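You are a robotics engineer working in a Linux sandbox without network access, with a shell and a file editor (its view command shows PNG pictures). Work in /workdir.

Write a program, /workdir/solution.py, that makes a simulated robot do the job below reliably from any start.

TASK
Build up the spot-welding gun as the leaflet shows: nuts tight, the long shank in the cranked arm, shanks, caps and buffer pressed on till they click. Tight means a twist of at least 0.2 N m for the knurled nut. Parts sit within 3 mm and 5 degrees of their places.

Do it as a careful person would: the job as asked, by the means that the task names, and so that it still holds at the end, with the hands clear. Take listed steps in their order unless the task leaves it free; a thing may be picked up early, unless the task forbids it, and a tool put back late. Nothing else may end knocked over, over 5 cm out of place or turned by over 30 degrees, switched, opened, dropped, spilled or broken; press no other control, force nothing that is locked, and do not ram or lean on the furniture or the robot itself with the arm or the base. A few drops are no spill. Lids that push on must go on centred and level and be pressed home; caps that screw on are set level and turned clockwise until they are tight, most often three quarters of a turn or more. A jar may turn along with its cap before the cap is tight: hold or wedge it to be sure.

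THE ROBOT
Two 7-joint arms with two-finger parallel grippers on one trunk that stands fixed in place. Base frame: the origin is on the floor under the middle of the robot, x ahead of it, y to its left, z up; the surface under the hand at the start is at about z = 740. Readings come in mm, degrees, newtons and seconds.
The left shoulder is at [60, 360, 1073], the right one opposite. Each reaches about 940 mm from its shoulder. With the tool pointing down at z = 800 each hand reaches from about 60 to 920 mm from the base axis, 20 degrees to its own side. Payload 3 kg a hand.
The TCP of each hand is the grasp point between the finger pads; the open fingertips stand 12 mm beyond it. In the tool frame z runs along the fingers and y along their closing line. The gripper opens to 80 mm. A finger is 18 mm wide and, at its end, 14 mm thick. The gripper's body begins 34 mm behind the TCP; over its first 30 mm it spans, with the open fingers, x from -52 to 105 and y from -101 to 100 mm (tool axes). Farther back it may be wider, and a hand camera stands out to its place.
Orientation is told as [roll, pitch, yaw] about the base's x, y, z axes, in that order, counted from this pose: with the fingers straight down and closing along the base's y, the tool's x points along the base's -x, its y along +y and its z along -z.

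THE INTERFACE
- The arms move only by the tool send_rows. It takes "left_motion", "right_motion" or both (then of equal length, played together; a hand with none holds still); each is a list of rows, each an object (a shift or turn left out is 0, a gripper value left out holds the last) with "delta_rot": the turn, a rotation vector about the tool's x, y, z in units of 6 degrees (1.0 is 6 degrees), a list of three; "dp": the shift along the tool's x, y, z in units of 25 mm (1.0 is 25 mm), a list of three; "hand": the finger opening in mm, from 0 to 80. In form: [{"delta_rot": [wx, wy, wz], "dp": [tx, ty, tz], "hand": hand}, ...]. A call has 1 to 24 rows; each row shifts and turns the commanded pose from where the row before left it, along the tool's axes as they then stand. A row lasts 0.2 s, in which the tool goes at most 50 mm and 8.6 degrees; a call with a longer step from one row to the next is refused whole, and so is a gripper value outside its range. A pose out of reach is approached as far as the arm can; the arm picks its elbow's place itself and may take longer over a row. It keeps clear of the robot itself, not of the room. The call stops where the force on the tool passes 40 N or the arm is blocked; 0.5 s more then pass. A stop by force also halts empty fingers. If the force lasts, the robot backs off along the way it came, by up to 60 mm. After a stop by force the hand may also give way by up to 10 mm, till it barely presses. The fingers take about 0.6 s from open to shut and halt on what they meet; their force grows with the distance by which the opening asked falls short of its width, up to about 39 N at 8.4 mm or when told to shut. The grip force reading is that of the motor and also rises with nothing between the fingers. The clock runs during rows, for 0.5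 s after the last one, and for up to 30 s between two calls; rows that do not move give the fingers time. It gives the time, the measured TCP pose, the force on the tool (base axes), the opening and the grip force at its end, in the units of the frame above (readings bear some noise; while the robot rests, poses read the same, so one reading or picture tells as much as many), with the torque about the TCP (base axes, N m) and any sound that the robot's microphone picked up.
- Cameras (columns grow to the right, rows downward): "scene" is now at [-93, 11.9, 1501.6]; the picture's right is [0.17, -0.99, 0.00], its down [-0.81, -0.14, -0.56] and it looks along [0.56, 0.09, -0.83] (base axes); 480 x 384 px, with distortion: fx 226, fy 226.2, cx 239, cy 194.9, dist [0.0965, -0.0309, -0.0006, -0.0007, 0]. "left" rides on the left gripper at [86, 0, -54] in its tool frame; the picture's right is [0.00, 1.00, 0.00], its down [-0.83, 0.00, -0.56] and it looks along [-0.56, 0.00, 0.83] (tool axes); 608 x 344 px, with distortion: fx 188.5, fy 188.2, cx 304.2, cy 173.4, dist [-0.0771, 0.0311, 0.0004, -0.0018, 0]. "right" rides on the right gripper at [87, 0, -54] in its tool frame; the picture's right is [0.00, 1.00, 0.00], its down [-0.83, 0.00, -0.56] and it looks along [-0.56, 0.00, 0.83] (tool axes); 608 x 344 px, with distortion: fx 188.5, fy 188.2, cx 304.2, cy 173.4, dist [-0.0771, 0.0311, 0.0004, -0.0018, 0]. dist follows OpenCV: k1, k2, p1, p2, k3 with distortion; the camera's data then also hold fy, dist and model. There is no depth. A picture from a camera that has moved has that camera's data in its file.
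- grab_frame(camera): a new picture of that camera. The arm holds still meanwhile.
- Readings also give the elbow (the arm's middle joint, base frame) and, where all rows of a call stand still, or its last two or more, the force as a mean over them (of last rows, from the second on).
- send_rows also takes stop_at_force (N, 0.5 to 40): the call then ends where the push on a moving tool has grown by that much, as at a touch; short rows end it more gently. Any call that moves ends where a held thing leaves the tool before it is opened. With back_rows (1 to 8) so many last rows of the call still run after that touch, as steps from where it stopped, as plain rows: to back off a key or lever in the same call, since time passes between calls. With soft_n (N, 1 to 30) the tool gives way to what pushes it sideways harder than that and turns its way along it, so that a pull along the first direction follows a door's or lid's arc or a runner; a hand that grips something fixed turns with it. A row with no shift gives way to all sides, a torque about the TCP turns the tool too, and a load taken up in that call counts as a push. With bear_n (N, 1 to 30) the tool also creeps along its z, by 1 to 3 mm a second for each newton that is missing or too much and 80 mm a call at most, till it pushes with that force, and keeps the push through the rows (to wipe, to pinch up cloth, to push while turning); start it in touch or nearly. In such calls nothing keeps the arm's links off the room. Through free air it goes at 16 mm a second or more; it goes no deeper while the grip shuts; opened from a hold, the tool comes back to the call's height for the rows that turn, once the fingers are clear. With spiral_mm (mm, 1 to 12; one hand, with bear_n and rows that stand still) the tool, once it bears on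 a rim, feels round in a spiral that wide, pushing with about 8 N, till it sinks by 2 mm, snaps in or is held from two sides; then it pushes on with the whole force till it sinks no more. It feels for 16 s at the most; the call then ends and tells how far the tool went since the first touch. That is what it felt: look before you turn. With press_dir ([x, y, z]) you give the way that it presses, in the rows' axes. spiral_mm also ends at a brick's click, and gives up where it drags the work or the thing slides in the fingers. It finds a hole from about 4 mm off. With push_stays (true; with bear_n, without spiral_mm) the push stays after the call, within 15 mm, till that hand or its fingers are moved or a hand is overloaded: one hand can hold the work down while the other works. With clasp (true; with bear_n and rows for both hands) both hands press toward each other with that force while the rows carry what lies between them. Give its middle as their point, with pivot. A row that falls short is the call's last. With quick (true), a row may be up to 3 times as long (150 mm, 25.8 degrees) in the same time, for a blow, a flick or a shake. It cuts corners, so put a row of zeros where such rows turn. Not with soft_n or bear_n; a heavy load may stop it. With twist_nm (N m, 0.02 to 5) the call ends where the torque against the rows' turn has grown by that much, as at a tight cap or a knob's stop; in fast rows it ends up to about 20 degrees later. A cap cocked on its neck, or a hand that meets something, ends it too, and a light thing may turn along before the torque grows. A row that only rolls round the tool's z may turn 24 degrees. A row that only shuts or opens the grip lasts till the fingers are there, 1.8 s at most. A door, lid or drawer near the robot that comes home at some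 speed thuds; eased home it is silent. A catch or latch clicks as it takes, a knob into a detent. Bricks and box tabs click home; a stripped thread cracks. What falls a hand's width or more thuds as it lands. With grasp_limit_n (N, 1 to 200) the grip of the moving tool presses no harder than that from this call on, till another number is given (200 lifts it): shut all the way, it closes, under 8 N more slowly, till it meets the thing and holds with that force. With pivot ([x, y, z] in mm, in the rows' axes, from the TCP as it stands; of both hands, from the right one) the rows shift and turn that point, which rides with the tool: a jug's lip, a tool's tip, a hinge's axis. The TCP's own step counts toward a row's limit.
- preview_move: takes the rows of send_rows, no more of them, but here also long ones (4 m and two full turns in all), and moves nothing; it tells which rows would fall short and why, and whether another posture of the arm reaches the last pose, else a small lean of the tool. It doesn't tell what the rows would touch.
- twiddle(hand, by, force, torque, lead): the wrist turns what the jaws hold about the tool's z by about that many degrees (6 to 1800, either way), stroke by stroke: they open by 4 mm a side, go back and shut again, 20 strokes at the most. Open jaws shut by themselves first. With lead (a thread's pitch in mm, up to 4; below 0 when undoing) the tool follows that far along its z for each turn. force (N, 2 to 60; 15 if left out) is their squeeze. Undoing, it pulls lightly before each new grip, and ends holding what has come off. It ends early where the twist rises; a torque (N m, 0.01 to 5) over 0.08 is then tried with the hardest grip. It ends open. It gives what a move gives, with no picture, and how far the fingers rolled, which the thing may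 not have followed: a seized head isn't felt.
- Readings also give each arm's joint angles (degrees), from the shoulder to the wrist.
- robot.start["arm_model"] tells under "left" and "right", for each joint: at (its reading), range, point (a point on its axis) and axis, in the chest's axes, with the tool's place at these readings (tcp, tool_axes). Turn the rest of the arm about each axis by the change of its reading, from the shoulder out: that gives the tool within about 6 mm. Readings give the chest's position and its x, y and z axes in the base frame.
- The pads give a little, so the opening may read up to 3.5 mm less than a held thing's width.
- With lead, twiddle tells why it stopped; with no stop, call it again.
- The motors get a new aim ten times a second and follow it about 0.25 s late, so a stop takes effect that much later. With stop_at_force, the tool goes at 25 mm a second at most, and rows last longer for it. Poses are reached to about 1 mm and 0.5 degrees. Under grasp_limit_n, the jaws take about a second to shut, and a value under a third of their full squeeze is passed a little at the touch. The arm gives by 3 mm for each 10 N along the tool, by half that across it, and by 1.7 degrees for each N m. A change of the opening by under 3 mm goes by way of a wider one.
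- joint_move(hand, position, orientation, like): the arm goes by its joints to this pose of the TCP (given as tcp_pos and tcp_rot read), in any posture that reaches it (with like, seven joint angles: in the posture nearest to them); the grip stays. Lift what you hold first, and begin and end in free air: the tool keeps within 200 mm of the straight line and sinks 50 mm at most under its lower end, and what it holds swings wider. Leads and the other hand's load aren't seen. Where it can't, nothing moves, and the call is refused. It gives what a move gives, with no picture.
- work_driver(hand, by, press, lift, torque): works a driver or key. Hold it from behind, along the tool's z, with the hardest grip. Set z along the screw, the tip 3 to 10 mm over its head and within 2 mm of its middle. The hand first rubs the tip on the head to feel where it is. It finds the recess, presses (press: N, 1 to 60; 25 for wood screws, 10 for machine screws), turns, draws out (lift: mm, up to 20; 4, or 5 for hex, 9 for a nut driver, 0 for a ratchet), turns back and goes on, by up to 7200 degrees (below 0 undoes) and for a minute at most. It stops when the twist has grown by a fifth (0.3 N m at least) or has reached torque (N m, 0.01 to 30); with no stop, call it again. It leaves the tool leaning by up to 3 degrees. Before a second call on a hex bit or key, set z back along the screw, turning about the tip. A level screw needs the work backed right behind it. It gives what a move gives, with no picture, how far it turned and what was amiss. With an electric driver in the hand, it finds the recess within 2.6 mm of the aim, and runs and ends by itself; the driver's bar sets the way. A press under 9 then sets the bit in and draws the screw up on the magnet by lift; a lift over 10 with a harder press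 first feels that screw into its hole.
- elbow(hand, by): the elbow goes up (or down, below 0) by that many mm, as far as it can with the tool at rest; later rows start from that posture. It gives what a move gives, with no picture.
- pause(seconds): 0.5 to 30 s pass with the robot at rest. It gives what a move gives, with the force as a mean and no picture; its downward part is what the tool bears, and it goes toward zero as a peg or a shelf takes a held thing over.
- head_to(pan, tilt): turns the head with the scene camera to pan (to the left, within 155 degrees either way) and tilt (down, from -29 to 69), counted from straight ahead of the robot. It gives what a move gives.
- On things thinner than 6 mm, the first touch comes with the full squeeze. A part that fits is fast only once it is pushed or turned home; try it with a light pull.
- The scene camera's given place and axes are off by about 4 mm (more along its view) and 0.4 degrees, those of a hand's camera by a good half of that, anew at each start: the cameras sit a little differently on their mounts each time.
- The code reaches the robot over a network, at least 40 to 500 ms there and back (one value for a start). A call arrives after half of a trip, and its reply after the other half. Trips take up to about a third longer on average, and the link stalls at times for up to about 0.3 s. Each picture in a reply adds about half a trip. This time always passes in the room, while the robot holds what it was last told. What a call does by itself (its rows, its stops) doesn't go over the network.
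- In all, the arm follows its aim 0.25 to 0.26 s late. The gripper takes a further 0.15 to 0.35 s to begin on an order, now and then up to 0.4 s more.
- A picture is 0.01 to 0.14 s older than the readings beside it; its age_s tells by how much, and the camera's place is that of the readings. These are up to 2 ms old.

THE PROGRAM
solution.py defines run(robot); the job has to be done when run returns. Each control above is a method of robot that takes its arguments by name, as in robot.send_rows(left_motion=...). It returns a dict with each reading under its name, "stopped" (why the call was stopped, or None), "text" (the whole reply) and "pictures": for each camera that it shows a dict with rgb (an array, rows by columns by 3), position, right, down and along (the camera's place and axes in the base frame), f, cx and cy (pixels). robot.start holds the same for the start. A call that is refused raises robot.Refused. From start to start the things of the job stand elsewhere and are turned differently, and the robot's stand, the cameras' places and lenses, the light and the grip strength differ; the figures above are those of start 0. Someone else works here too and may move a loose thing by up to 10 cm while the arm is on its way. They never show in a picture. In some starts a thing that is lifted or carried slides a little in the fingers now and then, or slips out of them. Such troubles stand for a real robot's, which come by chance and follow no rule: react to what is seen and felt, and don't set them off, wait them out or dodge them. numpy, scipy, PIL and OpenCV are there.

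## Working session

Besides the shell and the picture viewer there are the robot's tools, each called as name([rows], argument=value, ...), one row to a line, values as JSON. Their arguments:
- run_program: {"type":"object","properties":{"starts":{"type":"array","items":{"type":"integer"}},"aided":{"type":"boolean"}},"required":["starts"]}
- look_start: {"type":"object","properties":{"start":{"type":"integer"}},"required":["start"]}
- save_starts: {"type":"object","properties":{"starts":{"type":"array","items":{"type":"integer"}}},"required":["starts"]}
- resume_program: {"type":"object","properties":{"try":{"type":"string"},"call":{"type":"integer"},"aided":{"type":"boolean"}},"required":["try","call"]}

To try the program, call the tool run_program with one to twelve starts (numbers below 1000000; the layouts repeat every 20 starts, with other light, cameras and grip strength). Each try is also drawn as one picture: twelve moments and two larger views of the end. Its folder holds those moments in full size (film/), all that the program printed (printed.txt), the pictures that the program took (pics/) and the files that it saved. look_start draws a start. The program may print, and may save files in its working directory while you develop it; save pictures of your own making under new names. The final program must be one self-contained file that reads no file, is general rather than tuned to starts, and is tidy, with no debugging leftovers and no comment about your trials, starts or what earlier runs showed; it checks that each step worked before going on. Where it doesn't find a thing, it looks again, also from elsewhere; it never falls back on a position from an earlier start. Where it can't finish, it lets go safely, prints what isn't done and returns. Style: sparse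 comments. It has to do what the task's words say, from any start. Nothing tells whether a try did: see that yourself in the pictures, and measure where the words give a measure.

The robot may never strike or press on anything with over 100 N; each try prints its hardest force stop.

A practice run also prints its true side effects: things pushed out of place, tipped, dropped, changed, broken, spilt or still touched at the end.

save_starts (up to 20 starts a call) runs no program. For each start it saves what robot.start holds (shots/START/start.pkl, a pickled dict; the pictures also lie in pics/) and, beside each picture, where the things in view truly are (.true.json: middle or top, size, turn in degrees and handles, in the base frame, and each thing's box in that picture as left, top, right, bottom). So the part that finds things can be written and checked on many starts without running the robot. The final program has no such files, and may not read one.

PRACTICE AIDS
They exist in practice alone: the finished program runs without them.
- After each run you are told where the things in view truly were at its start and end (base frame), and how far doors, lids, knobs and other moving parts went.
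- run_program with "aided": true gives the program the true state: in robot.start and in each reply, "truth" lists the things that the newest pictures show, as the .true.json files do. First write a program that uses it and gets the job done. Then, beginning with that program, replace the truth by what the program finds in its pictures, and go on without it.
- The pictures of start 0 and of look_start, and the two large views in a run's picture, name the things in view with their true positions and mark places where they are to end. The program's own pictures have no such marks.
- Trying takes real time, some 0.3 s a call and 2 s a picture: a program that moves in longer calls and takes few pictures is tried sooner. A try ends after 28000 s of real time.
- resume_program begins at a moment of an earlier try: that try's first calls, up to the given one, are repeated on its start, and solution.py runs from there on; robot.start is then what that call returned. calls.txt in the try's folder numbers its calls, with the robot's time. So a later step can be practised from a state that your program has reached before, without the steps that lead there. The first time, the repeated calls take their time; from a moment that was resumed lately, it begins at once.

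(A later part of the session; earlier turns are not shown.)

View /workdir/v/a.png

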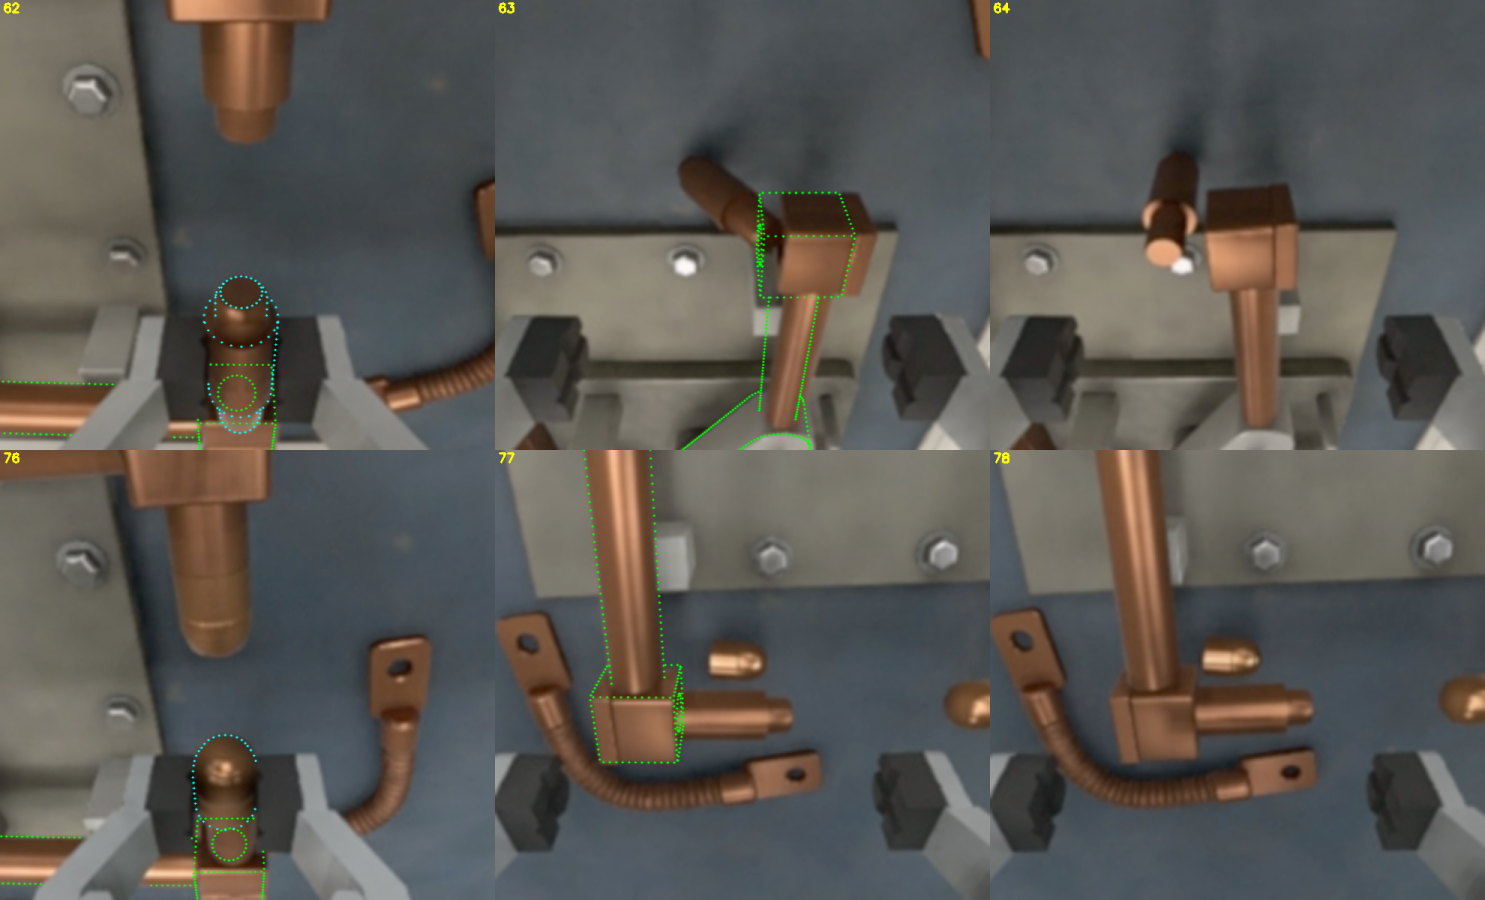

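```bash
cd /workdir && wc -l src/*.py && cat build.sh && cat src/a_geom.py src/b_model.py
```

```text
   262 src/a_geom.py
   114 src/b_model.py
   181 src/c_view.py
   194 src/d_arm.py
   421 src/e_plan.py
    42 src/f_move.py
   107 src/g_find.py
   229 src/h_parts.py
    53 src/k_steps.py
   152 src/m_job.py
   127 src/n_hands.py
   345 src/p_fit.py
  2227 total
cat src/[a-y]_*.py > solution.py; [ "$1" = final ] || cat hook.py $1 >> solution.py; python -m py_compile solution.py && wc -l solution.py
"""Builds up the spot-welding gun in the order of its leaflet. Lengths in mm, angles in degrees."""
import collections
import contextlib
import functools
import itertools
import math
import re
from types import SimpleNamespace

import cv2
import numpy as np
from scipy.spatial import ConvexHull
from scipy.spatial.transform import Rotation

X, Y, Z = np.eye(3)
BENCH_LEVEL = 740


# ---------------------------------------------------------------- poses

def shift(*p):
    T = np.eye(4)
    T[:3, 3] = np.ravel(p)
    return T


def turn(axis, angle=1.0):
    T = np.eye(4)
    T[:3, :3] = Rotation.from_rotvec(np.radians(angle) * np.asarray(axis, float)).as_matrix()
    return T


def twist(v):
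    return shift(v[:3]) @ turn(v[3:6])


def inv(T):
    out = np.eye(4)
    out[:3, :3] = T[:3, :3].T
    out[:3, 3] = -T[:3, :3].T @ T[:3, 3]
    return out


def apply(T, P):
    return np.asarray(P, float) @ T[:3, :3].T + T[:3, 3]


def rotvec(T):
    return np.degrees(Rotation.from_matrix(T[:3, :3]).as_rotvec())


def norm(v):
    return np.sqrt(np.einsum('...i,...i', v, v))


def unit(v):
    return v / np.maximum(norm(v), 1e-9)[..., None]


def sideways(v, axis):
    return v - (v @ axis) * axis


def angle_between(a, b):
    return np.degrees(np.arccos(np.clip(unit(a) @ unit(b), -1, 1)))


def heading(v):
    return np.degrees(np.arctan2(v[1], v[0]))


def wrap(a, period=360):
    return (a + period / 2) % period - period / 2


def turned_about(T, point, axis, angle=1.0):
    return shift(point) @ turn(axis, angle) @ shift(-np.asarray(point, float)) @ T


def between(A, B, t):
    T = A @ turn(rotvec(inv(A) @ B), t)
    T[:3, 3] = (1 - t) * A[:3, 3] + t * B[:3, 3]
    return T


def apart(A, B):
    """How far two poses differ, with a degree counted as 2 mm."""
    return norm((A - B)[:3, 3]) + 2 * norm(rotvec(inv(A) @ B))


def cheapest(options, count=None):
    return sorted((o for o in options if o[0] < np.inf), key=lambda o: o[0])[:count]


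def least(*options):
    return min(options, key=lambda o: o[0])


def climb(cost, start, vary, rounds):
    """Keeps each random change that lowers the cost; the changes get smaller as it goes."""
    best, chance = (cost(start), start), np.random.default_rng(0)
    for scale in np.linspace(1, 0.25, rounds):
        other = vary(best[1], scale * chance.normal(size=6))
        best = least(best, (cost(other), other))
    return best


def level_grid(x0, x1, y0, y1, z, step):
    x, y = np.meshgrid(np.arange(x0, x1 + 1e-6, step), np.arange(y0, y1 + 1e-6, step), indexing='ij')
    return np.stack([x, y, np.full_like(x, z)], -1)


# ---------------------------------------------------------------- shapes made of convex solids

def circle(x, y, r, n=24):
    a = (np.arange(n) + 0.5) * 2 * np.pi / n
    return np.c_[x + r * np.cos(a), y + r * np.sin(a)]


def prism(outline, z0, z1):
    return np.vstack([np.c_[outline, np.full(len(outline), z)] for z in (z0, z1)])


def box(x0, x1, y0, y1, z0, z1, r=0):
    corners = itertools.product((x0 + r, x1 - r), (y0 + r, y1 - r))
    return prism(np.vstack([circle(x, y, r, 16) if r else [(x, y)] for x, y in corners]), z0, z1)


def post(x, y, r, z0, z1):
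    return prism(circle(x, y, r), z0, z1)


def lathe(*profile):
    return np.vstack([np.c_[circle(0, 0, r), np.full(24, z)] for r, z in profile])


def rod(a, b, r):
    a, b = np.array(a, float), np.array(b, float)
    w = unit(b - a)
    u = unit(np.cross(w, Z))
    ring = circle(0, 0, r) @ np.array([u, np.cross(w, u)])
    return np.vstack([a + ring, b + ring])


def hole(centre, r, facing=Z):
    """The rim of a bore, as points, tangents and the normal of the face around it."""
    u = unit(np.cross(facing, (0.3, 0.5, 0.7)))
    ring = circle(0, 0, 1, max(16, int(4 * r))) @ np.array([u, np.cross(facing, u)])
    return centre + r * ring, np.cross(facing, ring), np.tile(facing, (len(ring), 1))


def bore(x, y, r, z0, z1):
    return [hole((x, y, z1), r), hole((x, y, z0), r, -Z)]


def outline_mark(corners, spacing=2.5):
    corners = np.array(corners, float)
    P, T = [], []
    for a, b in zip(corners, np.roll(corners, -1, 0)):
        n = int(norm(b - a) / spacing)
        P.append(a + np.outer((np.arange(n) + 0.5) / n, b - a))
        T.append(np.tile(unit(b - a), (n, 1)))
    return np.vstack(P), np.vstack(T), np.tile(Z, (sum(map(len, P)), 1))


class Solid:
    """A convex hull with its face planes and points sampled along its edges."""

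    def __init__(self, points, paint=None, spacing=2.0, edges=True):
        hull = ConvexHull(points)
        self.paint = paint
        self.points = hull.points[hull.vertices]
        self.centre = (self.points.min(0) + self.points.max(0)) / 2
        self.radius = norm(self.points - self.centre).max()
        self.planes = np.unique(hull.equations.round(5), axis=0)
        normals, rows = hull.equations[:, :3], []
        for i, k in itertools.product(range(len(normals)), range(3)):
            j = hull.neighbors[i, k]
            if j > i and normals[i] @ normals[j] < 0.9999:
                a, b = hull.points[np.delete(hull.simplices[i], k)]
                n = max(1, round(norm(b - a) / spacing))
                rest = np.tile(np.r_[unit(b - a), normals[i], normals[j]], (n, 1))
                rows.append(np.c_[a + np.outer((np.arange(n) + 0.5) / n, b - a), rest])
        self.edges = np.vstack(rows)[:None if edges else 0]

    def distance(self, P):
        """Signed distance; outside near a corner it is on the short side."""
        return (self.planes[:, :3] @ np.reshape(P, (-1, 3)).T + self.planes[:, 3:]).max(0)

    def entry(self, eye, rays):
        """How far each ray from the eye goes before it enters the solid."""
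        to_centre = self.centre - eye
        near = np.flatnonzero(rays @ to_centre > np.sqrt(max(to_centre @ to_centre - self.radius ** 2, 0)))
        slope = self.planes[:, :3] @ rays[near].T + 1e-12
        cut = -(self.planes[:, :3] @ eye + self.planes[:, 3] + 0.15)[:, None] / slope
        enter, leave = np.where(slope < 0, cut, 0).max(0), np.where(slope > 0, cut, np.inf).min(0)
        out = np.full(len(rays), np.inf)
        out[near] = np.where(enter < leave, enter, np.inf)
        return out


class Shape:
    def __init__(self, solids, marks=()):
        self.solids = solids
        rows = []
        for s in solids:
            keep = np.ones(len(s.edges), bool)
            for other in solids:
                if other is not s:
                    keep &= other.distance(s.edges[:, :3]) > 0.05
            rows.append(s.edges[keep])
        rows += [np.c_[P, T, N, N] for P, T, N in marks]
        self.P, self.T, self.N1, self.N2 = np.split(np.vstack(rows), 4, axis=1)
        facets = (self.N1 * self.N2).sum(1)
        self.crease = (facets < 0.6) | (facets > 0.99995)
        self.points = np.vstack([s.points for s in solids])
        self.centre = (self.points.min(0) + self.points.max(0)) / 2
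        self.radius = norm(self.points - self.centre).max()

    def distance(self, P):
        return np.min([s.distance(P) for s in self.solids], 0)

    def blocks(self, eye, P):
        rays = unit(P - eye)
        return np.min([s.entry(eye, rays) for s in self.solids], 0) < norm(P - eye)

    def visible_edges(self, eye):
        sight = eye - self.P
        front1, front2 = (np.einsum('ij,ij->i', N, sight) > 0 for N in (self.N1, self.N2))
        index = np.flatnonzero((front1 != front2) | (self.crease & front1))
        return index[~self.blocks(eye, self.P[index])]


class Bulk:
    """Placed convex solids, stacked for quick clearance tests."""

    def __init__(self, placed):
        self.corners = [np.c_[apply(T, s.points), np.ones(len(s.points))] for s, T in placed]
        self.faces = [s.planes @ inv(T) for s, T in placed]
        self.centres = np.array([T @ (*s.centre, 1) for s, T in placed])
        self.radii = np.array([s.radius for s, _ in placed])
        self.points, self.planes = np.vstack(self.corners), np.vstack(self.faces)
        self.first_plane = np.cumsum([0] + [len(f) for f in self.faces[:-1]])

    def ball_gaps(self, other, T):
        return np.maximum.reduceat(other.centres @ (self.planes @ T).T, self.first_plane, 1) - other.radii[:, None]

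    def clearance(self, other, T):
        """A lower bound on the distance to the other bulk at the pose T, up to 25."""
        back, nearest = inv(T), 25.0
        bounds = np.maximum(self.ball_gaps(other, T).T, other.ball_gaps(self, back))
        for k in np.argsort(bounds, None):
            i, j = divmod(k, len(other.radii))
            if bounds[i, j] >= nearest or nearest < -4:
                break
            gap = (other.corners[j] @ (self.faces[i] @ T).T).min(0).max()
            if gap < nearest:
                nearest = min(nearest, max(gap, (self.corners[i] @ (other.faces[j] @ back).T).min(0).max()))
        return nearest

    def lowest(self, T):
        return float((self.points @ T[2]).min())


# ---------------------------------------------------------------- the things on the bench
# Gun frame: origin on the bench under the pivot post, x toward the transformer, y toward the cylinder.
# Each part goes to its place along its own -z.

STUDS = {'clamp': (-6, -100, 81), 'pivot': (0, 0, 86), 'post': (64, 0, 86), 'terminal': (38, -54, 75)}
CRANK_STUD = (-59.5, 32)
LINK = (8, 62)
FAR_LUG = (-97.7, 85.9)
PEG = (-44, 67)

GUN = Shape([
    Solid(box(-145.5, 169.5, -122, 87, 0, 9), 'steel'),
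    Solid(box(-62, 165.5, -117, 83.2, 8, 20.5, 10), 'steel'),
    Solid(box(84, 161, -114, -36, 19, 72, 4), 'steel', edges=False),
    Solid(box(-40, 84.5, -113, -87.3, 19, 35), 'copper'),
    Solid(box(25, 84.5, -66.8, -41.3, 19, 55), 'copper'),
    Solid(box(-50, -34.2, -57.8, -40.2, 19, 55.3), 'white'),
    Solid(box(-135.9, -120.1, -109, -91.2, 8, 37.3), 'white'),
    Solid(box(-135.9, -120.1, 27, 44.8, 8, 37.3), 'white'),
    Solid(post(*LINK, 10.7, 35, 44.3), 'steel'),
    Solid(rod((17, 62, 39), (60, 62, 39), 4), 'steel', edges=False),
    Solid(box(59, 161, 44, 80, 19, 61), 'black', edges=False),
    *[Solid(post(x, 0, 14.7, 19, 29.8), 'steel') for x in (0, 64)],
    *[Solid(post(x, 0, 6, 29, 71), 'steel') for x in (0, 64)],
    *[Solid(post(x, y, 3.8, 31, z), 'steel', edges=False) for x, y, z in STUDS.values()],
    *[Solid(post(x, -100, 3, 31, 66), 'steel', edges=False) for x in (-28, 16)],
    Solid(post(*PEG, 3, 19, 47.5), 'steel', edges=False),
    *[Solid(post(-133.5, y, 7, 8, 14), 'steel', edges=False) for y in (-61, -1)],
], [outline_mark([(100.8, -93.9, 72.8), (147, -93.9, 72.8), (147, -53.8, 72.8), (100.8, -53.8, 72.8)]),
    hole((*LINK, 44.3), 4.7)])

GUN_SPACE = Solid(box(-195, 170, -122, 87, 0, 90), edges=False)

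CRADLES = (-72, -24, 24, 72)
TRAY = Shape([
    Solid(box(-95, 95, -94, 94, 0, 8), 'white'),
    *[Solid(box(x + dx - 1.2, x + dx + 1.2, -84, -37, 7, 11), 'steel', edges=False) for x in CRADLES for dx in (-7, 7)],
    *[Solid(post(x, y, r, 7, z), 'steel', edges=False) for x, y, r, z in
      ((-67, 66, 5.5, 20), (-67, 66, 9, 15), (0, 66, 5.5, 24), (67, 66, 5, 24), (-67, 4, 3.5, 20), (67, 4, 3, 14), (0, 4, 7, 28))],
])

LEAFLET = Shape([Solid([(x, y, z) for x in (-212, 212) for y, z in ((0, 0), (162, 263), (230, 0))])])


def bush_shape(flange, body, bore_r, height):
    return Shape([Solid(post(0, 0, flange, height - 4, height), 'copper'), Solid(post(0, 0, body, 0, height - 3), 'copper')],
                 bore(0, 0, bore_r, 0, height))


def shank_shape(body):
    return Shape([Solid(lathe((4.3, 0), (5.5, 2), (5.6, 16)), 'copper'), Solid(post(0, 0, 8, 15.3, 15.3 + body), 'copper'),
                  Solid(lathe((5.5, 15 + body), (5.4, 21 + body), (4.3, 22.7 + body)), 'copper')])


def three_holes(height):
    return [rim for x, r in ((-22, 3.8), (0, 5), (22, 3.8)) for rim in bore(x, 0, r, 0, height)]


def shunt_shape():
    path = [(-33, 0), (-55, 0), (-70, 1.5), (-82.5, 6), (-91.5, 14.5), (-96.5, 27), (-97.7, 40), (-97.7, 53)]
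    solids = [box(-23, 11.7, -10.8, 10.8, 0, 4.2, 3), box(-108.5, -86.9, 62.9, 97.6, 0, 4.2, 3),
              rod((-19, 0, 7), (-33.5, 0, 7), 7.3), rod((-97.7, 67, 7), (-97.7, 52.5, 7), 7.3)]
    for a, b in zip(np.array(path), path[1:]):
        solids.append(rod((*(a - unit(b - a)), 7), (*(b + unit(b - a)), 7), 6.7))
    return Shape([Solid(s, 'copper') for s in solids], bore(0, 0, 4.8, 0, 4.2) + bore(*FAR_LUG, 4.8, 0, 4.2))


SHAPES = {
    'straight arm': Shape([Solid(box(-32.7, 32.7, -12, 12, 0, 20, 2.5), 'copper'),
                           Solid(rod((-157, 0, 10), (-32, 0, 10), 8), 'copper'),
                           Solid(box(-180, -156.4, -12, 12, 0, 20), 'copper')],
                          three_holes(20) + [hole((-168.2, 12, 10), 6, Y)]),
    'clamp plate': Shape([Solid(box(-33, 33, -12, 12, 0, 10, 2.5), 'black')], three_holes(10)),
    'nut': Shape([Solid(post(0, 0, 12.6, 5, 14.6), 'brass'), Solid(post(0, 0, 8, 0, 6), 'brass')], bore(0, 0, 4.9, 0, 14.6)),
    'buffer': Shape([Solid(lathe((9, 0), (9, 17), (7, 19)), 'black')], [hole((0, 0, 0), 3.6, -Z), hole((0, 0, 19), 7)]),
    'washer': Shape([Solid(post(0, 0, 17, 0, 4.8), 'copper')], bore(0, 0, 6.8, 0, 4.8)),
    'sleeve': Shape([Solid(post(0, 0, 9.8, 0, 30), 'grey')], bore(0, 0, 6.6, 0, 30)),
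    'cranked arm': Shape([Solid(prism(np.vstack([circle(0, 0, 18.7), circle(-64.8, 36, 14)]), 0, 20), 'silver'),
                          Solid(prism(np.vstack([circle(0, 0, 12.4), circle(*LINK, 12.4)]), 10, 20), 'silver'),
                          Solid(rod((-163, 36, 10), (-66, 36, 10), 8), 'copper'),
                          Solid(box(-186, -162.4, 24, 48, 0, 20), 'copper'),
                          Solid(post(*CRANK_STUD, 3.8, 19, 40), 'steel')],
                         bore(0, 0, 9.6, 0, 20) + bore(*LINK, 6.5, 10, 20) + [hole((-174.2, 24, 10), 6, -Y)]),
    'large bush': bush_shape(15, 8.7, 6.4, 24),
    'small bush': bush_shape(10, 5.7, 4.5, 14),
    'pin': Shape([Solid(post(0, 0, 9, 27.5, 38), 'red'), Solid(post(0, 0, 3.9, 0, 28), 'steel')]),
    'side plate': Shape([Solid(prism(np.vstack([circle(-32, 0, 16), circle(32, 0, 16)]), 0, 9.8), 'green')],
                        bore(-32, 0, 6.5, 0, 9.8) + bore(32, 0, 6.5, 0, 9.8)),
    'shunt': shunt_shape(),
    'short shank': shank_shape(14.6),
    'long shank': shank_shape(28.6),
    'cap': Shape([Solid(lathe((8, 0), (8, 13), (7.4, 16.5), (5.8, 19.7), (3, 22.3)), 'copper')], [hole((0, 0, 0), 5.8, -Z)]),
}


def finger_solids(gap):
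    solids = []
    for side in (-1, 1):
        def section(half, inner, outer, z):
            return [(x, side * (gap / 2 + y), z) for x in (-half, half) for y in (inner, outer)]
        solids.append(section(9, 0, 14, 12) + section(9, 0, 15, -5))
        solids.append(section(9, 6, 15, -4) + section(10.5, 12, 27, -30) + section(10.5, 12, 27, -35))
        solids.append(section(10.5, 0, 27, -26) + section(10.5, 0, 27, -35))
    return [Solid(np.array(s, float), edges=False) for s in solids]


HAND_BODY = [Solid(s, edges=False) for s in (
    np.vstack([box(-19, 19, -90, 90, -35, -34), box(-24, 24, -103, 103, -55, -50), box(-32, 32, -103, 103, -130, -100)]),
    box(-52.5, -20, -17, 17, -78, -40),
    np.array([(x, y, z) for y in (-16, 16) for x, z in ((20, -84), (20, -106), (74, -58), (96, -45), (112, -68), (92, -86))]),
    post(0, 0, 62, -300, -125),
)]
```

```bash
cd /workdir && cat src/c_view.py src/d_arm.py
```

```text
# ---------------------------------------------------------------- pictures and model fitting

PAINTS = [None, 'bench', 'steel', 'white', 'silver', 'grey', 'black', 'copper', 'brass', 'red', 'green']


@functools.cache
def lens_rays(size, f, c, dist):
    """The direction of every second pixel, in the camera's frame."""
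    uv = np.stack(np.meshgrid(np.arange(0.5, size[0], 2), np.arange(0.5, size[1], 2)), -1).reshape(-1, 1, 2)
    K = np.array([[f[0], 0, c[0]], [0, f[1], c[1]], [0, 0, 1]])
    xy = cv2.undistortPointsIter(uv, K, np.array(dist), None, None, (3, 30, 1e-6))[:, 0]
    return unit(np.c_[xy, np.ones(len(xy))])


class View:
    """A picture with its camera. `mount` corrects the camera's given pose."""

    def __init__(self, pic, mount=None, masks=()):
        self.img = cv2.GaussianBlur(np.asarray(pic['rgb'], np.float32), (0, 0), 0.6)
        self.size = np.array(self.img.shape[1::-1])
        self.f = np.array([pic['f'], pic.get('fy', pic['f'])], float)
        self.c = np.array([pic['cx'], pic['cy']], float)
        self.dist = np.array(pic.get('dist', np.zeros(5)), float)
        u, _, v = np.linalg.svd(np.array([pic['right'], pic['down'], pic['along']], float).T)
        self.given = shift(pic['position'])
        self.given[:3, :3] = u @ v
        self.T = self.given if mount is None else self.given @ mount
        self.masks = list(masks)
        self.balance = self.depth = self.expected = None

    @property
    def eye(self):
        return self.T[:3, 3]

    def pixels(self, C):
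        """Pixels of points given in the camera's frame."""
        depth = np.maximum(C[..., 2], 0.2 * norm(C))
        k1, k2, p1, p2, k3 = self.dist.tolist()
        x, y = C[..., 0] / depth, C[..., 1] / depth
        r2 = np.minimum(x * x + y * y, 4.5)
        g = 1 + r2 * (k1 + r2 * (k2 + r2 * k3)) + 2 * (p1 * y + p2 * x)
        return np.stack([(x * g + p2 * r2) * self.f[0] + self.c[0], (y * g + p1 * r2) * self.f[1] + self.c[1]], -1)

    def project(self, P):
        return self.pixels(apply(inv(self.T), P))

    def expect(self, things):
        """Draws the known things, to tell for each pixel how far off they are and of what paint."""
        rays = lens_rays(*map(tuple, (self.size, self.f, self.c, self.dist)))
        depth = (BENCH_LEVEL - self.eye[2]) / np.minimum(rays @ self.T[2, :3], -0.01)
        paint = np.full(len(rays), PAINTS.index('bench'), np.uint8)
        for shape, T in self.masks + list(things):
            seat = inv(T) @ self.T
            to_centre = apply(inv(seat), shape.centre)
            near = np.flatnonzero(rays @ to_centre > np.sqrt(max(to_centre @ to_centre - shape.radius ** 2, 0))
                                  - 1e3 * (norm(to_centre) < shape.radius))
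            turned = rays[near] @ seat[:3, :3].T
            for solid in shape.solids:
                entry = solid.entry(seat[:3, 3], turned)
                paint[near[entry < depth[near]]] = PAINTS.index(solid.paint)
                depth[near] = np.minimum(depth[near], entry)
        self.depth, self.expected = (cv2.resize(a.reshape(self.size[1] // 2, -1), self.size, interpolation=cv2.INTER_NEAREST)
                                     for a in (depth.astype(np.float32), paint))
        return self

    def window(self, low, high):
        cut = np.s_[low[1]:high[1], low[0]:high[0]]
        return SimpleNamespace(img=self.img[cut], depth=self.depth[cut], expected=self.expected[cut], balance=self.balance)

    def sample(self, uv, img=None):
        uv = np.asarray(uv, np.float32)
        img = self.img if img is None else img
        count = uv.size // 2
        flat = np.resize(uv, (count // 1024 + 1, min(count + 1, 1024), 2))
        out = cv2.remap(img, flat, None, cv2.INTER_LINEAR, borderMode=cv2.BORDER_REPLICATE)
        return out.reshape((-1,) + img.shape[2:])[:count].reshape(uv.shape[:-1] + img.shape[2:])

    def holds(self, uv, border=3):
        inside = (uv > border) & (uv < self.size - 1 - border)
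        return inside[..., 0] & inside[..., 1]

    def sees(self, P, others=(), border=3):
        """Which points lie in the picture with none of the (shape, pose) pairs in front of them."""
        uv = self.project(P)
        ok = self.holds(uv, border) & ((P - self.eye) @ self.T[:3, 2] > 10)
        if self.depth is not None:
            ok &= norm(P - self.eye) < self.sample(uv, self.depth) + 4
        for shape, T in list(others) + (self.masks if self.depth is None else []):
            if ok.any():
                back = inv(T)
                ok[ok] = ~shape.blocks(apply(back, self.eye), apply(back, P[ok]))
        return ok

    def edge_profiles(self, P, T, reach):
        """Colour contrast across the model's edges, at half-pixel steps out to +-reach."""
        uv = self.project(P)
        along = unit(self.project(P + 0.2 * T) - uv)
        across = along[:, ::-1] * (1, -1)
        steps = np.arange(-2 * reach - 2, 2 * reach + 3) / 2
        line = uv[:, None] + steps[:, None] * across[:, None]
        colour = np.mean([self.sample(line + k * along[:, None]) for k in (-1, 0, 1)], 0)
        slope = norm(colour[:, 2:] - colour[:, :-2])
        return uv, across, steps[1:-1], slope, slope / (norm(colour.mean(1))[:, None] + 40)

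    def find_edges(self, P, T, reach):
        """For each model edge point: the pixel of the likeliest picture edge, its normal and a weight."""
        uv, across, steps, slope, contrast = self.edge_profiles(P, T, reach)
        peak = (slope[:, 1:-1] >= slope[:, :-2]) & (slope[:, 1:-1] > slope[:, 2:])
        strength = contrast[:, 1:-1] / (contrast[:, 1:-1] + 0.12) * peak
        k = (strength * np.exp(-0.5 * (steps[1:-1] / reach) ** 2)).argmax(1)
        i = np.arange(len(P))
        a, b, c = slope[i, k], slope[i, k + 1], slope[i, k + 2]
        offset = steps[k + 1] + 0.25 * np.clip((a - c) / np.minimum(a - 2 * b + c, -1e-6), -1, 1)
        return uv + offset[:, None] * across, across, np.maximum(strength[i, k] - 0.1, 0)


def seen_edges(view, shape, T, others=(), most=350):
    index = shape.visible_edges(apply(inv(T), view.eye))
    index = index[view.sees(apply(T, shape.P[index]), others)]
    return index[np.linspace(0, len(index) - 1, min(most, len(index))).astype(int)]


def align(scene, spread, reaches, others=()):
    """Fits parameters so that model edges fall on picture edges.

    scene(x) lists (view, camera pose, shape, pose); spread is the prior's width for each parameter.
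    """
    x = np.zeros(len(spread))
    prior = np.diag(1 / np.asarray(spread, float) ** 2)
    for reach in reaches:
        found = []
        for view, camera, shape, T in scene(x):
            view.T = camera
            index = seen_edges(view, shape, T, others)
            edges = len(index) and view.find_edges(apply(T, shape.P[index]), shape.T[index] @ T[:3, :3].T, reach)
            found.append((index, edges))
        if sum(len(index) for index, _ in found) < 10:
            break

        def misfit(x):
            return np.concatenate([((view.pixels(apply(inv(camera) @ T, shape.P[index])) - e[0]) * e[1]).sum(1)
                                   for (view, camera, shape, T), (index, e) in zip(scene(x), found) if e])

        weight = np.concatenate([e[2] for _, e in found if e])
        r = misfit(x)
        J = np.transpose([(misfit(x + 0.01 * d) - r) / 0.01 for d in np.eye(len(x))])
        step = np.zeros(len(x))
        for _ in range(6):
            w = weight / (1 + ((r + J @ step) / (0.3 * reach)) ** 2)
            step = -np.linalg.solve(J.T @ (J * w[:, None]) + prior, J.T @ (w * r) + prior @ x)
        x = x + step
    return x


def fit(views, shape, T, spread, reaches=(4, 3, 2, 1.5, 1.5), others=(), about=None):
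    """Refines a pose. spread: the doubt in x, y, z and in the turns about them; 0 keeps one fixed."""
    spread = np.asarray(spread, float)
    free = np.flatnonzero(spread)
    frame = shift(apply(T, shape.centre)) if about is None else about
    local = inv(frame) @ T

    def posed(x):
        v = np.zeros(6)
        v[free] = x
        return frame @ twist(v) @ local

    return posed(align(lambda x: [(v, v.T, shape, posed(x)) for v in views], spread[free], reaches, others))


def edge_score(views, shape, T, others=()):
    """The share of the model's edges that the pictures confirm, and how many were in sight."""
    hits = []
    for view in views:
        index = seen_edges(view, shape, T, others)
        if len(index):
            P = apply(T, shape.P[index])
            uv, across, weight = view.find_edges(P, shape.T[index] @ T[:3, :3].T, 2)
            hits.append(np.minimum(weight / 0.25, 1) * np.exp(-(norm(uv - view.project(P)) / 0.9) ** 2))
    return (np.concatenate(hits).mean(), sum(map(len, hits))) if hits else (0.0, 0)


# ---------------------------------------------------------------- the arms

DOWN = turn(Y, 180)
CAMERA = np.array([86.0, 0, -54])
SIGHT = np.array([-0.37, 0, 0.93])


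def tool_pose(position, yaw=0, pitch=0, roll=0):
    return shift(position) @ turn(Z, yaw) @ turn(X, roll) @ turn(Y, pitch) @ DOWN


@functools.cache
def hand_shape(gap):
    return Shape(finger_solids(gap) + HAND_BODY[:1])


@functools.cache
def hand_bulk(gap):
    return Bulk([(s, np.eye(4)) for s in (finger_solids(gap) if gap is not None else []) + HAND_BODY])


def eased(pose, step):
    """Poses along a way, slow at both ends and at most a step or 8 degrees apart."""
    probe = [pose(t) for t in np.linspace(0, 1, 9)]
    steps = [inv(a) @ b for a, b in zip(probe, probe[1:])]
    n = int(8 * max(max(norm(s[:3, 3]) / step, norm(rotvec(s)) / 8) for s in steps)) + 1
    shares = np.cumsum([0.5] + [1] * (n - 1) + [0.5]) / n if n > 1 else [1]
    return [pose(t) for t in shares]


def straight(A, B, step):
    return eased(lambda t: between(A, B, t), step)


class Arm:
    def __init__(self, robot, name, sounds):
        self.robot, self.name, self.sounds = robot, name, sounds
        self.side = 1 if name == 'left' else -1
        self.shoulder = np.array(robot.start['chest position']) + (60, 360 * self.side, 0)
        self.mount, self.bias = np.eye(4), np.zeros(3)
        self.offsets = []
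        self.balance = None
        self.parked = False
        self.load = None
        self.mishaps = []
        self.note(robot.start)
        self.aim = self.pose

    def note(self, reply):
        self.reply = reply
        self.pose = shift(reply[self.name + '_tcp_pos'] + self.bias)
        self.pose[:3, :3] = Rotation.from_euler('xyz', reply[self.name + '_tcp_rot'], degrees=True).as_matrix() @ DOWN[:3, :3]
        self.gap = reply[self.name + '_finger_gap']
        self.force = np.array(reply[self.name + '_force'])
        self.joints = np.array(reply[self.name + '_joint angles'])
        self.sounds += re.findall('snap|pop', str(reply.get('heard')))
        return reply

    @property
    def lost_load(self):
        return self.load is not None and self.gap < self.load.width - 5

    def rebase(self, offset, views):
        """Shifts this arm's readings, so that both arms agree on where things are."""
        self.bias = self.bias + offset
        self.aim, self.pose = shift(offset) @ self.aim, shift(offset) @ self.pose
        for view in views:
            view.T, view.tool = shift(offset) @ view.T, shift(offset) @ view.tool
            view.masks = [(shape, view.tool) for shape, _ in view.masks]

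    def call(self, control, **arguments):
        self.note(getattr(self.robot, control)(hand=self.name, **arguments))
        self.aim = self.pose
        return self.reply

    def posture(self, T):
        """With the elbow up: the wrist's distance from the shoulder, its level part, and the hand's bend and roll."""
        ahead, side, axis = T[:3, :3].T
        flange = T[:3, 3] - 207 * axis - self.shoulder
        forearm, rounds = flange * (1, 1, 0), []
        for _ in range(3):
            back = forearm @ axis * axis - forearm
            back /= math.hypot(*back, 1e-6)
            x, y, z = (flange + 88 * back).tolist()
            distance, level = math.hypot(x, y, z), math.hypot(x, y, 1e-6)
            d = min(max(distance, 70), 719)
            dip = math.acos((d * d + 392.8 ** 2 - 326.6 ** 2) / (2 * d * 392.8)) + 0.211 - math.atan2(z, level)
            forearm = np.array([math.cos(dip) * x / level, math.cos(dip) * y / level, -math.sin(dip)])
            rounds.append((level, math.degrees(-forearm @ back)))
        return distance, *rounds[0], wrap(math.degrees(math.atan2(side @ back, ahead @ back)) + 45 * self.side) - 45 * self.side

    def strain(self, T):
        """0 for an easy pose, up to 1 at the limits of the arm; above 1 it is out of reach."""
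        distance, level, bend, roll = self.posture(T)
        return max(0, (distance - 622) / 93, (290 - level) / 72, (8 - bend) / 22, (abs(roll + 45 * self.side) - 110) / 38)

    def awkwardness(self, T):
        """A cost for a rolled wrist, and for poses like those in which something went wrong before."""
        alike = sum(norm(T[:3, 3] - M[:3, 3]) < 20 and np.trace(T[:3, :3].T @ M[:3, :3]) > 2.8 for M in self.mishaps)
        return 0.3 * (self.posture(T)[3] / 90) ** 2 + 3 * alike

    def polar(self, T):
        """Radius and heading from the shoulder, and the hand's yaw, counted so that the wrist can follow it."""
        d = T[:3, 3] - self.shoulder
        yaw = heading(T[:3, 1]) - 90
        return np.array([norm(d[:2]), heading(d), heading(d) + wrap(yaw - heading(d) + 45 * self.side) - 45 * self.side])

    def arc(self, A, B, inward=0):
        """The tool's poses on a swing about the shoulder, as a function of the share of the way."""
        a, b = self.polar(A), self.polar(B)
        A0, B0 = turn(Z, -a[2]) @ A, turn(Z, -b[2]) @ B

        def pose(t):
            radius, bearing, yaw = a + t * (b - a) - (inward * np.sin(np.pi * t), 0, 0)
            T = turn(Z, yaw) @ between(A0, B0, t)
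            T[:2, 3] = apply(turn(Z, bearing), radius * X)[:2] + self.shoulder[:2]
            return T
        return pose

    def send(self, path, gap=None, **options):
        """Plays one row for each tool pose of the path, and tells whether the hand followed to the end."""
        for i in range(0, len(path), 24):
            rows = []
            for T in path[i:i + 24]:
                step = inv(self.aim) @ T
                rows.append({'dp': (step[:3, 3] / 25).round(5).tolist(), 'delta_rot': (rotvec(step) / 6).round(5).tolist()})
                if gap is not None:
                    rows[-1]['hand'] = float(np.clip(gap, 0, 80))
                self.aim = T
            self.note(self.robot.send_rows(**{self.name + '_motion': rows}, **options))
            if self.reply['stopped'] or apart(self.aim, self.pose) > 16:
                self.aim = self.pose
                return False
        # Rows are relative, so the reckoned command has to be kept near the readings.
        if 'twist_nm' not in options:
            self.aim = between(self.aim, self.pose, 1 if apart(self.aim, self.pose) > 5 else 0.35)
        return True

    def line(self, goal, step=30, gap=None, **options):
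        return self.send(straight(self.aim, goal, step), gap, **options)

    def nudge(self, offset, **options):
        return self.line(shift(offset) @ self.aim, **options)

    def inch(self, *offsets):
        """Makes a short step for each offset, rests, and gives the mean force at rest."""
        path = [shift(offset) @ self.aim for offset in np.cumsum(offsets or [0 * Z], 0)]
        self.send(path + 2 * path[-1:])
        return self.force

    def ease(self, rest, within=2):
        """Gives way till the force is about what it was at rest."""
        for _ in range(6):
            if norm(self.force - rest) > within:
                self.inch(np.clip(0.17 * (self.force - rest), -3, 3))

    def feel(self, offset, force=5, pace=3):
        """Goes by the offset or up to a touch, and tells how much of the way is left. A touch has to recur to count."""
        goal = shift(offset) @ self.aim
        for _ in range(4):
            before = self.pose[:3, 3]
            if self.line(goal, pace, stop_at_force=force):
                return 0
            left = (goal[:3, 3] - self.pose[:3, 3]) @ unit(np.asarray(offset, float))
            if left < 1.5 or norm(self.pose[:3, 3] - before) < 2:
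                break
        return left

    def settle(self, goal, within=0.4, point=(0, 0, 0), axis=Z):
        """Steps on until the readings, not only the command, put the tool's point at the goal across the axis."""
        for _ in range(6):
            error, angle = apply(goal, point) - apply(self.pose, point), rotvec(goal @ inv(self.pose))
            if norm(error - 0.7 * (error @ axis) * axis) < within and norm(angle) < within:
                break
            self.line(shift(0.7 * error) @ turned_about(self.aim, apply(self.aim, point), angle, 0.7))

    def grip(self, gap):
        for _ in range(3):
            if self.send([self.aim] * 2, gap) or self.gap > gap - 2 > 0:
                break

    def look(self):
        pic = self.robot.grab_frame(camera=self.name)['pictures'][self.name]
        view = View({**pic, 'position': pic['position'] + self.bias}, self.mount)
        self.offsets.append(inv(view.given) @ self.pose)
        # The camera's place is steadier than the tool's reading, so the tool's pose is taken from it.
        offset = shift(np.median([T[:3, 3] for T in self.offsets], 0))
        offset[:3, :3] = Rotation.from_matrix([T[:3, :3] for T in self.offsets]).mean().as_matrix()
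        view.tool = view.given @ offset
        view.masks = [(hand_shape(round(self.gap) + 1), view.tool)]
        view.arm, view.balance = self, self.balance
        return view
```

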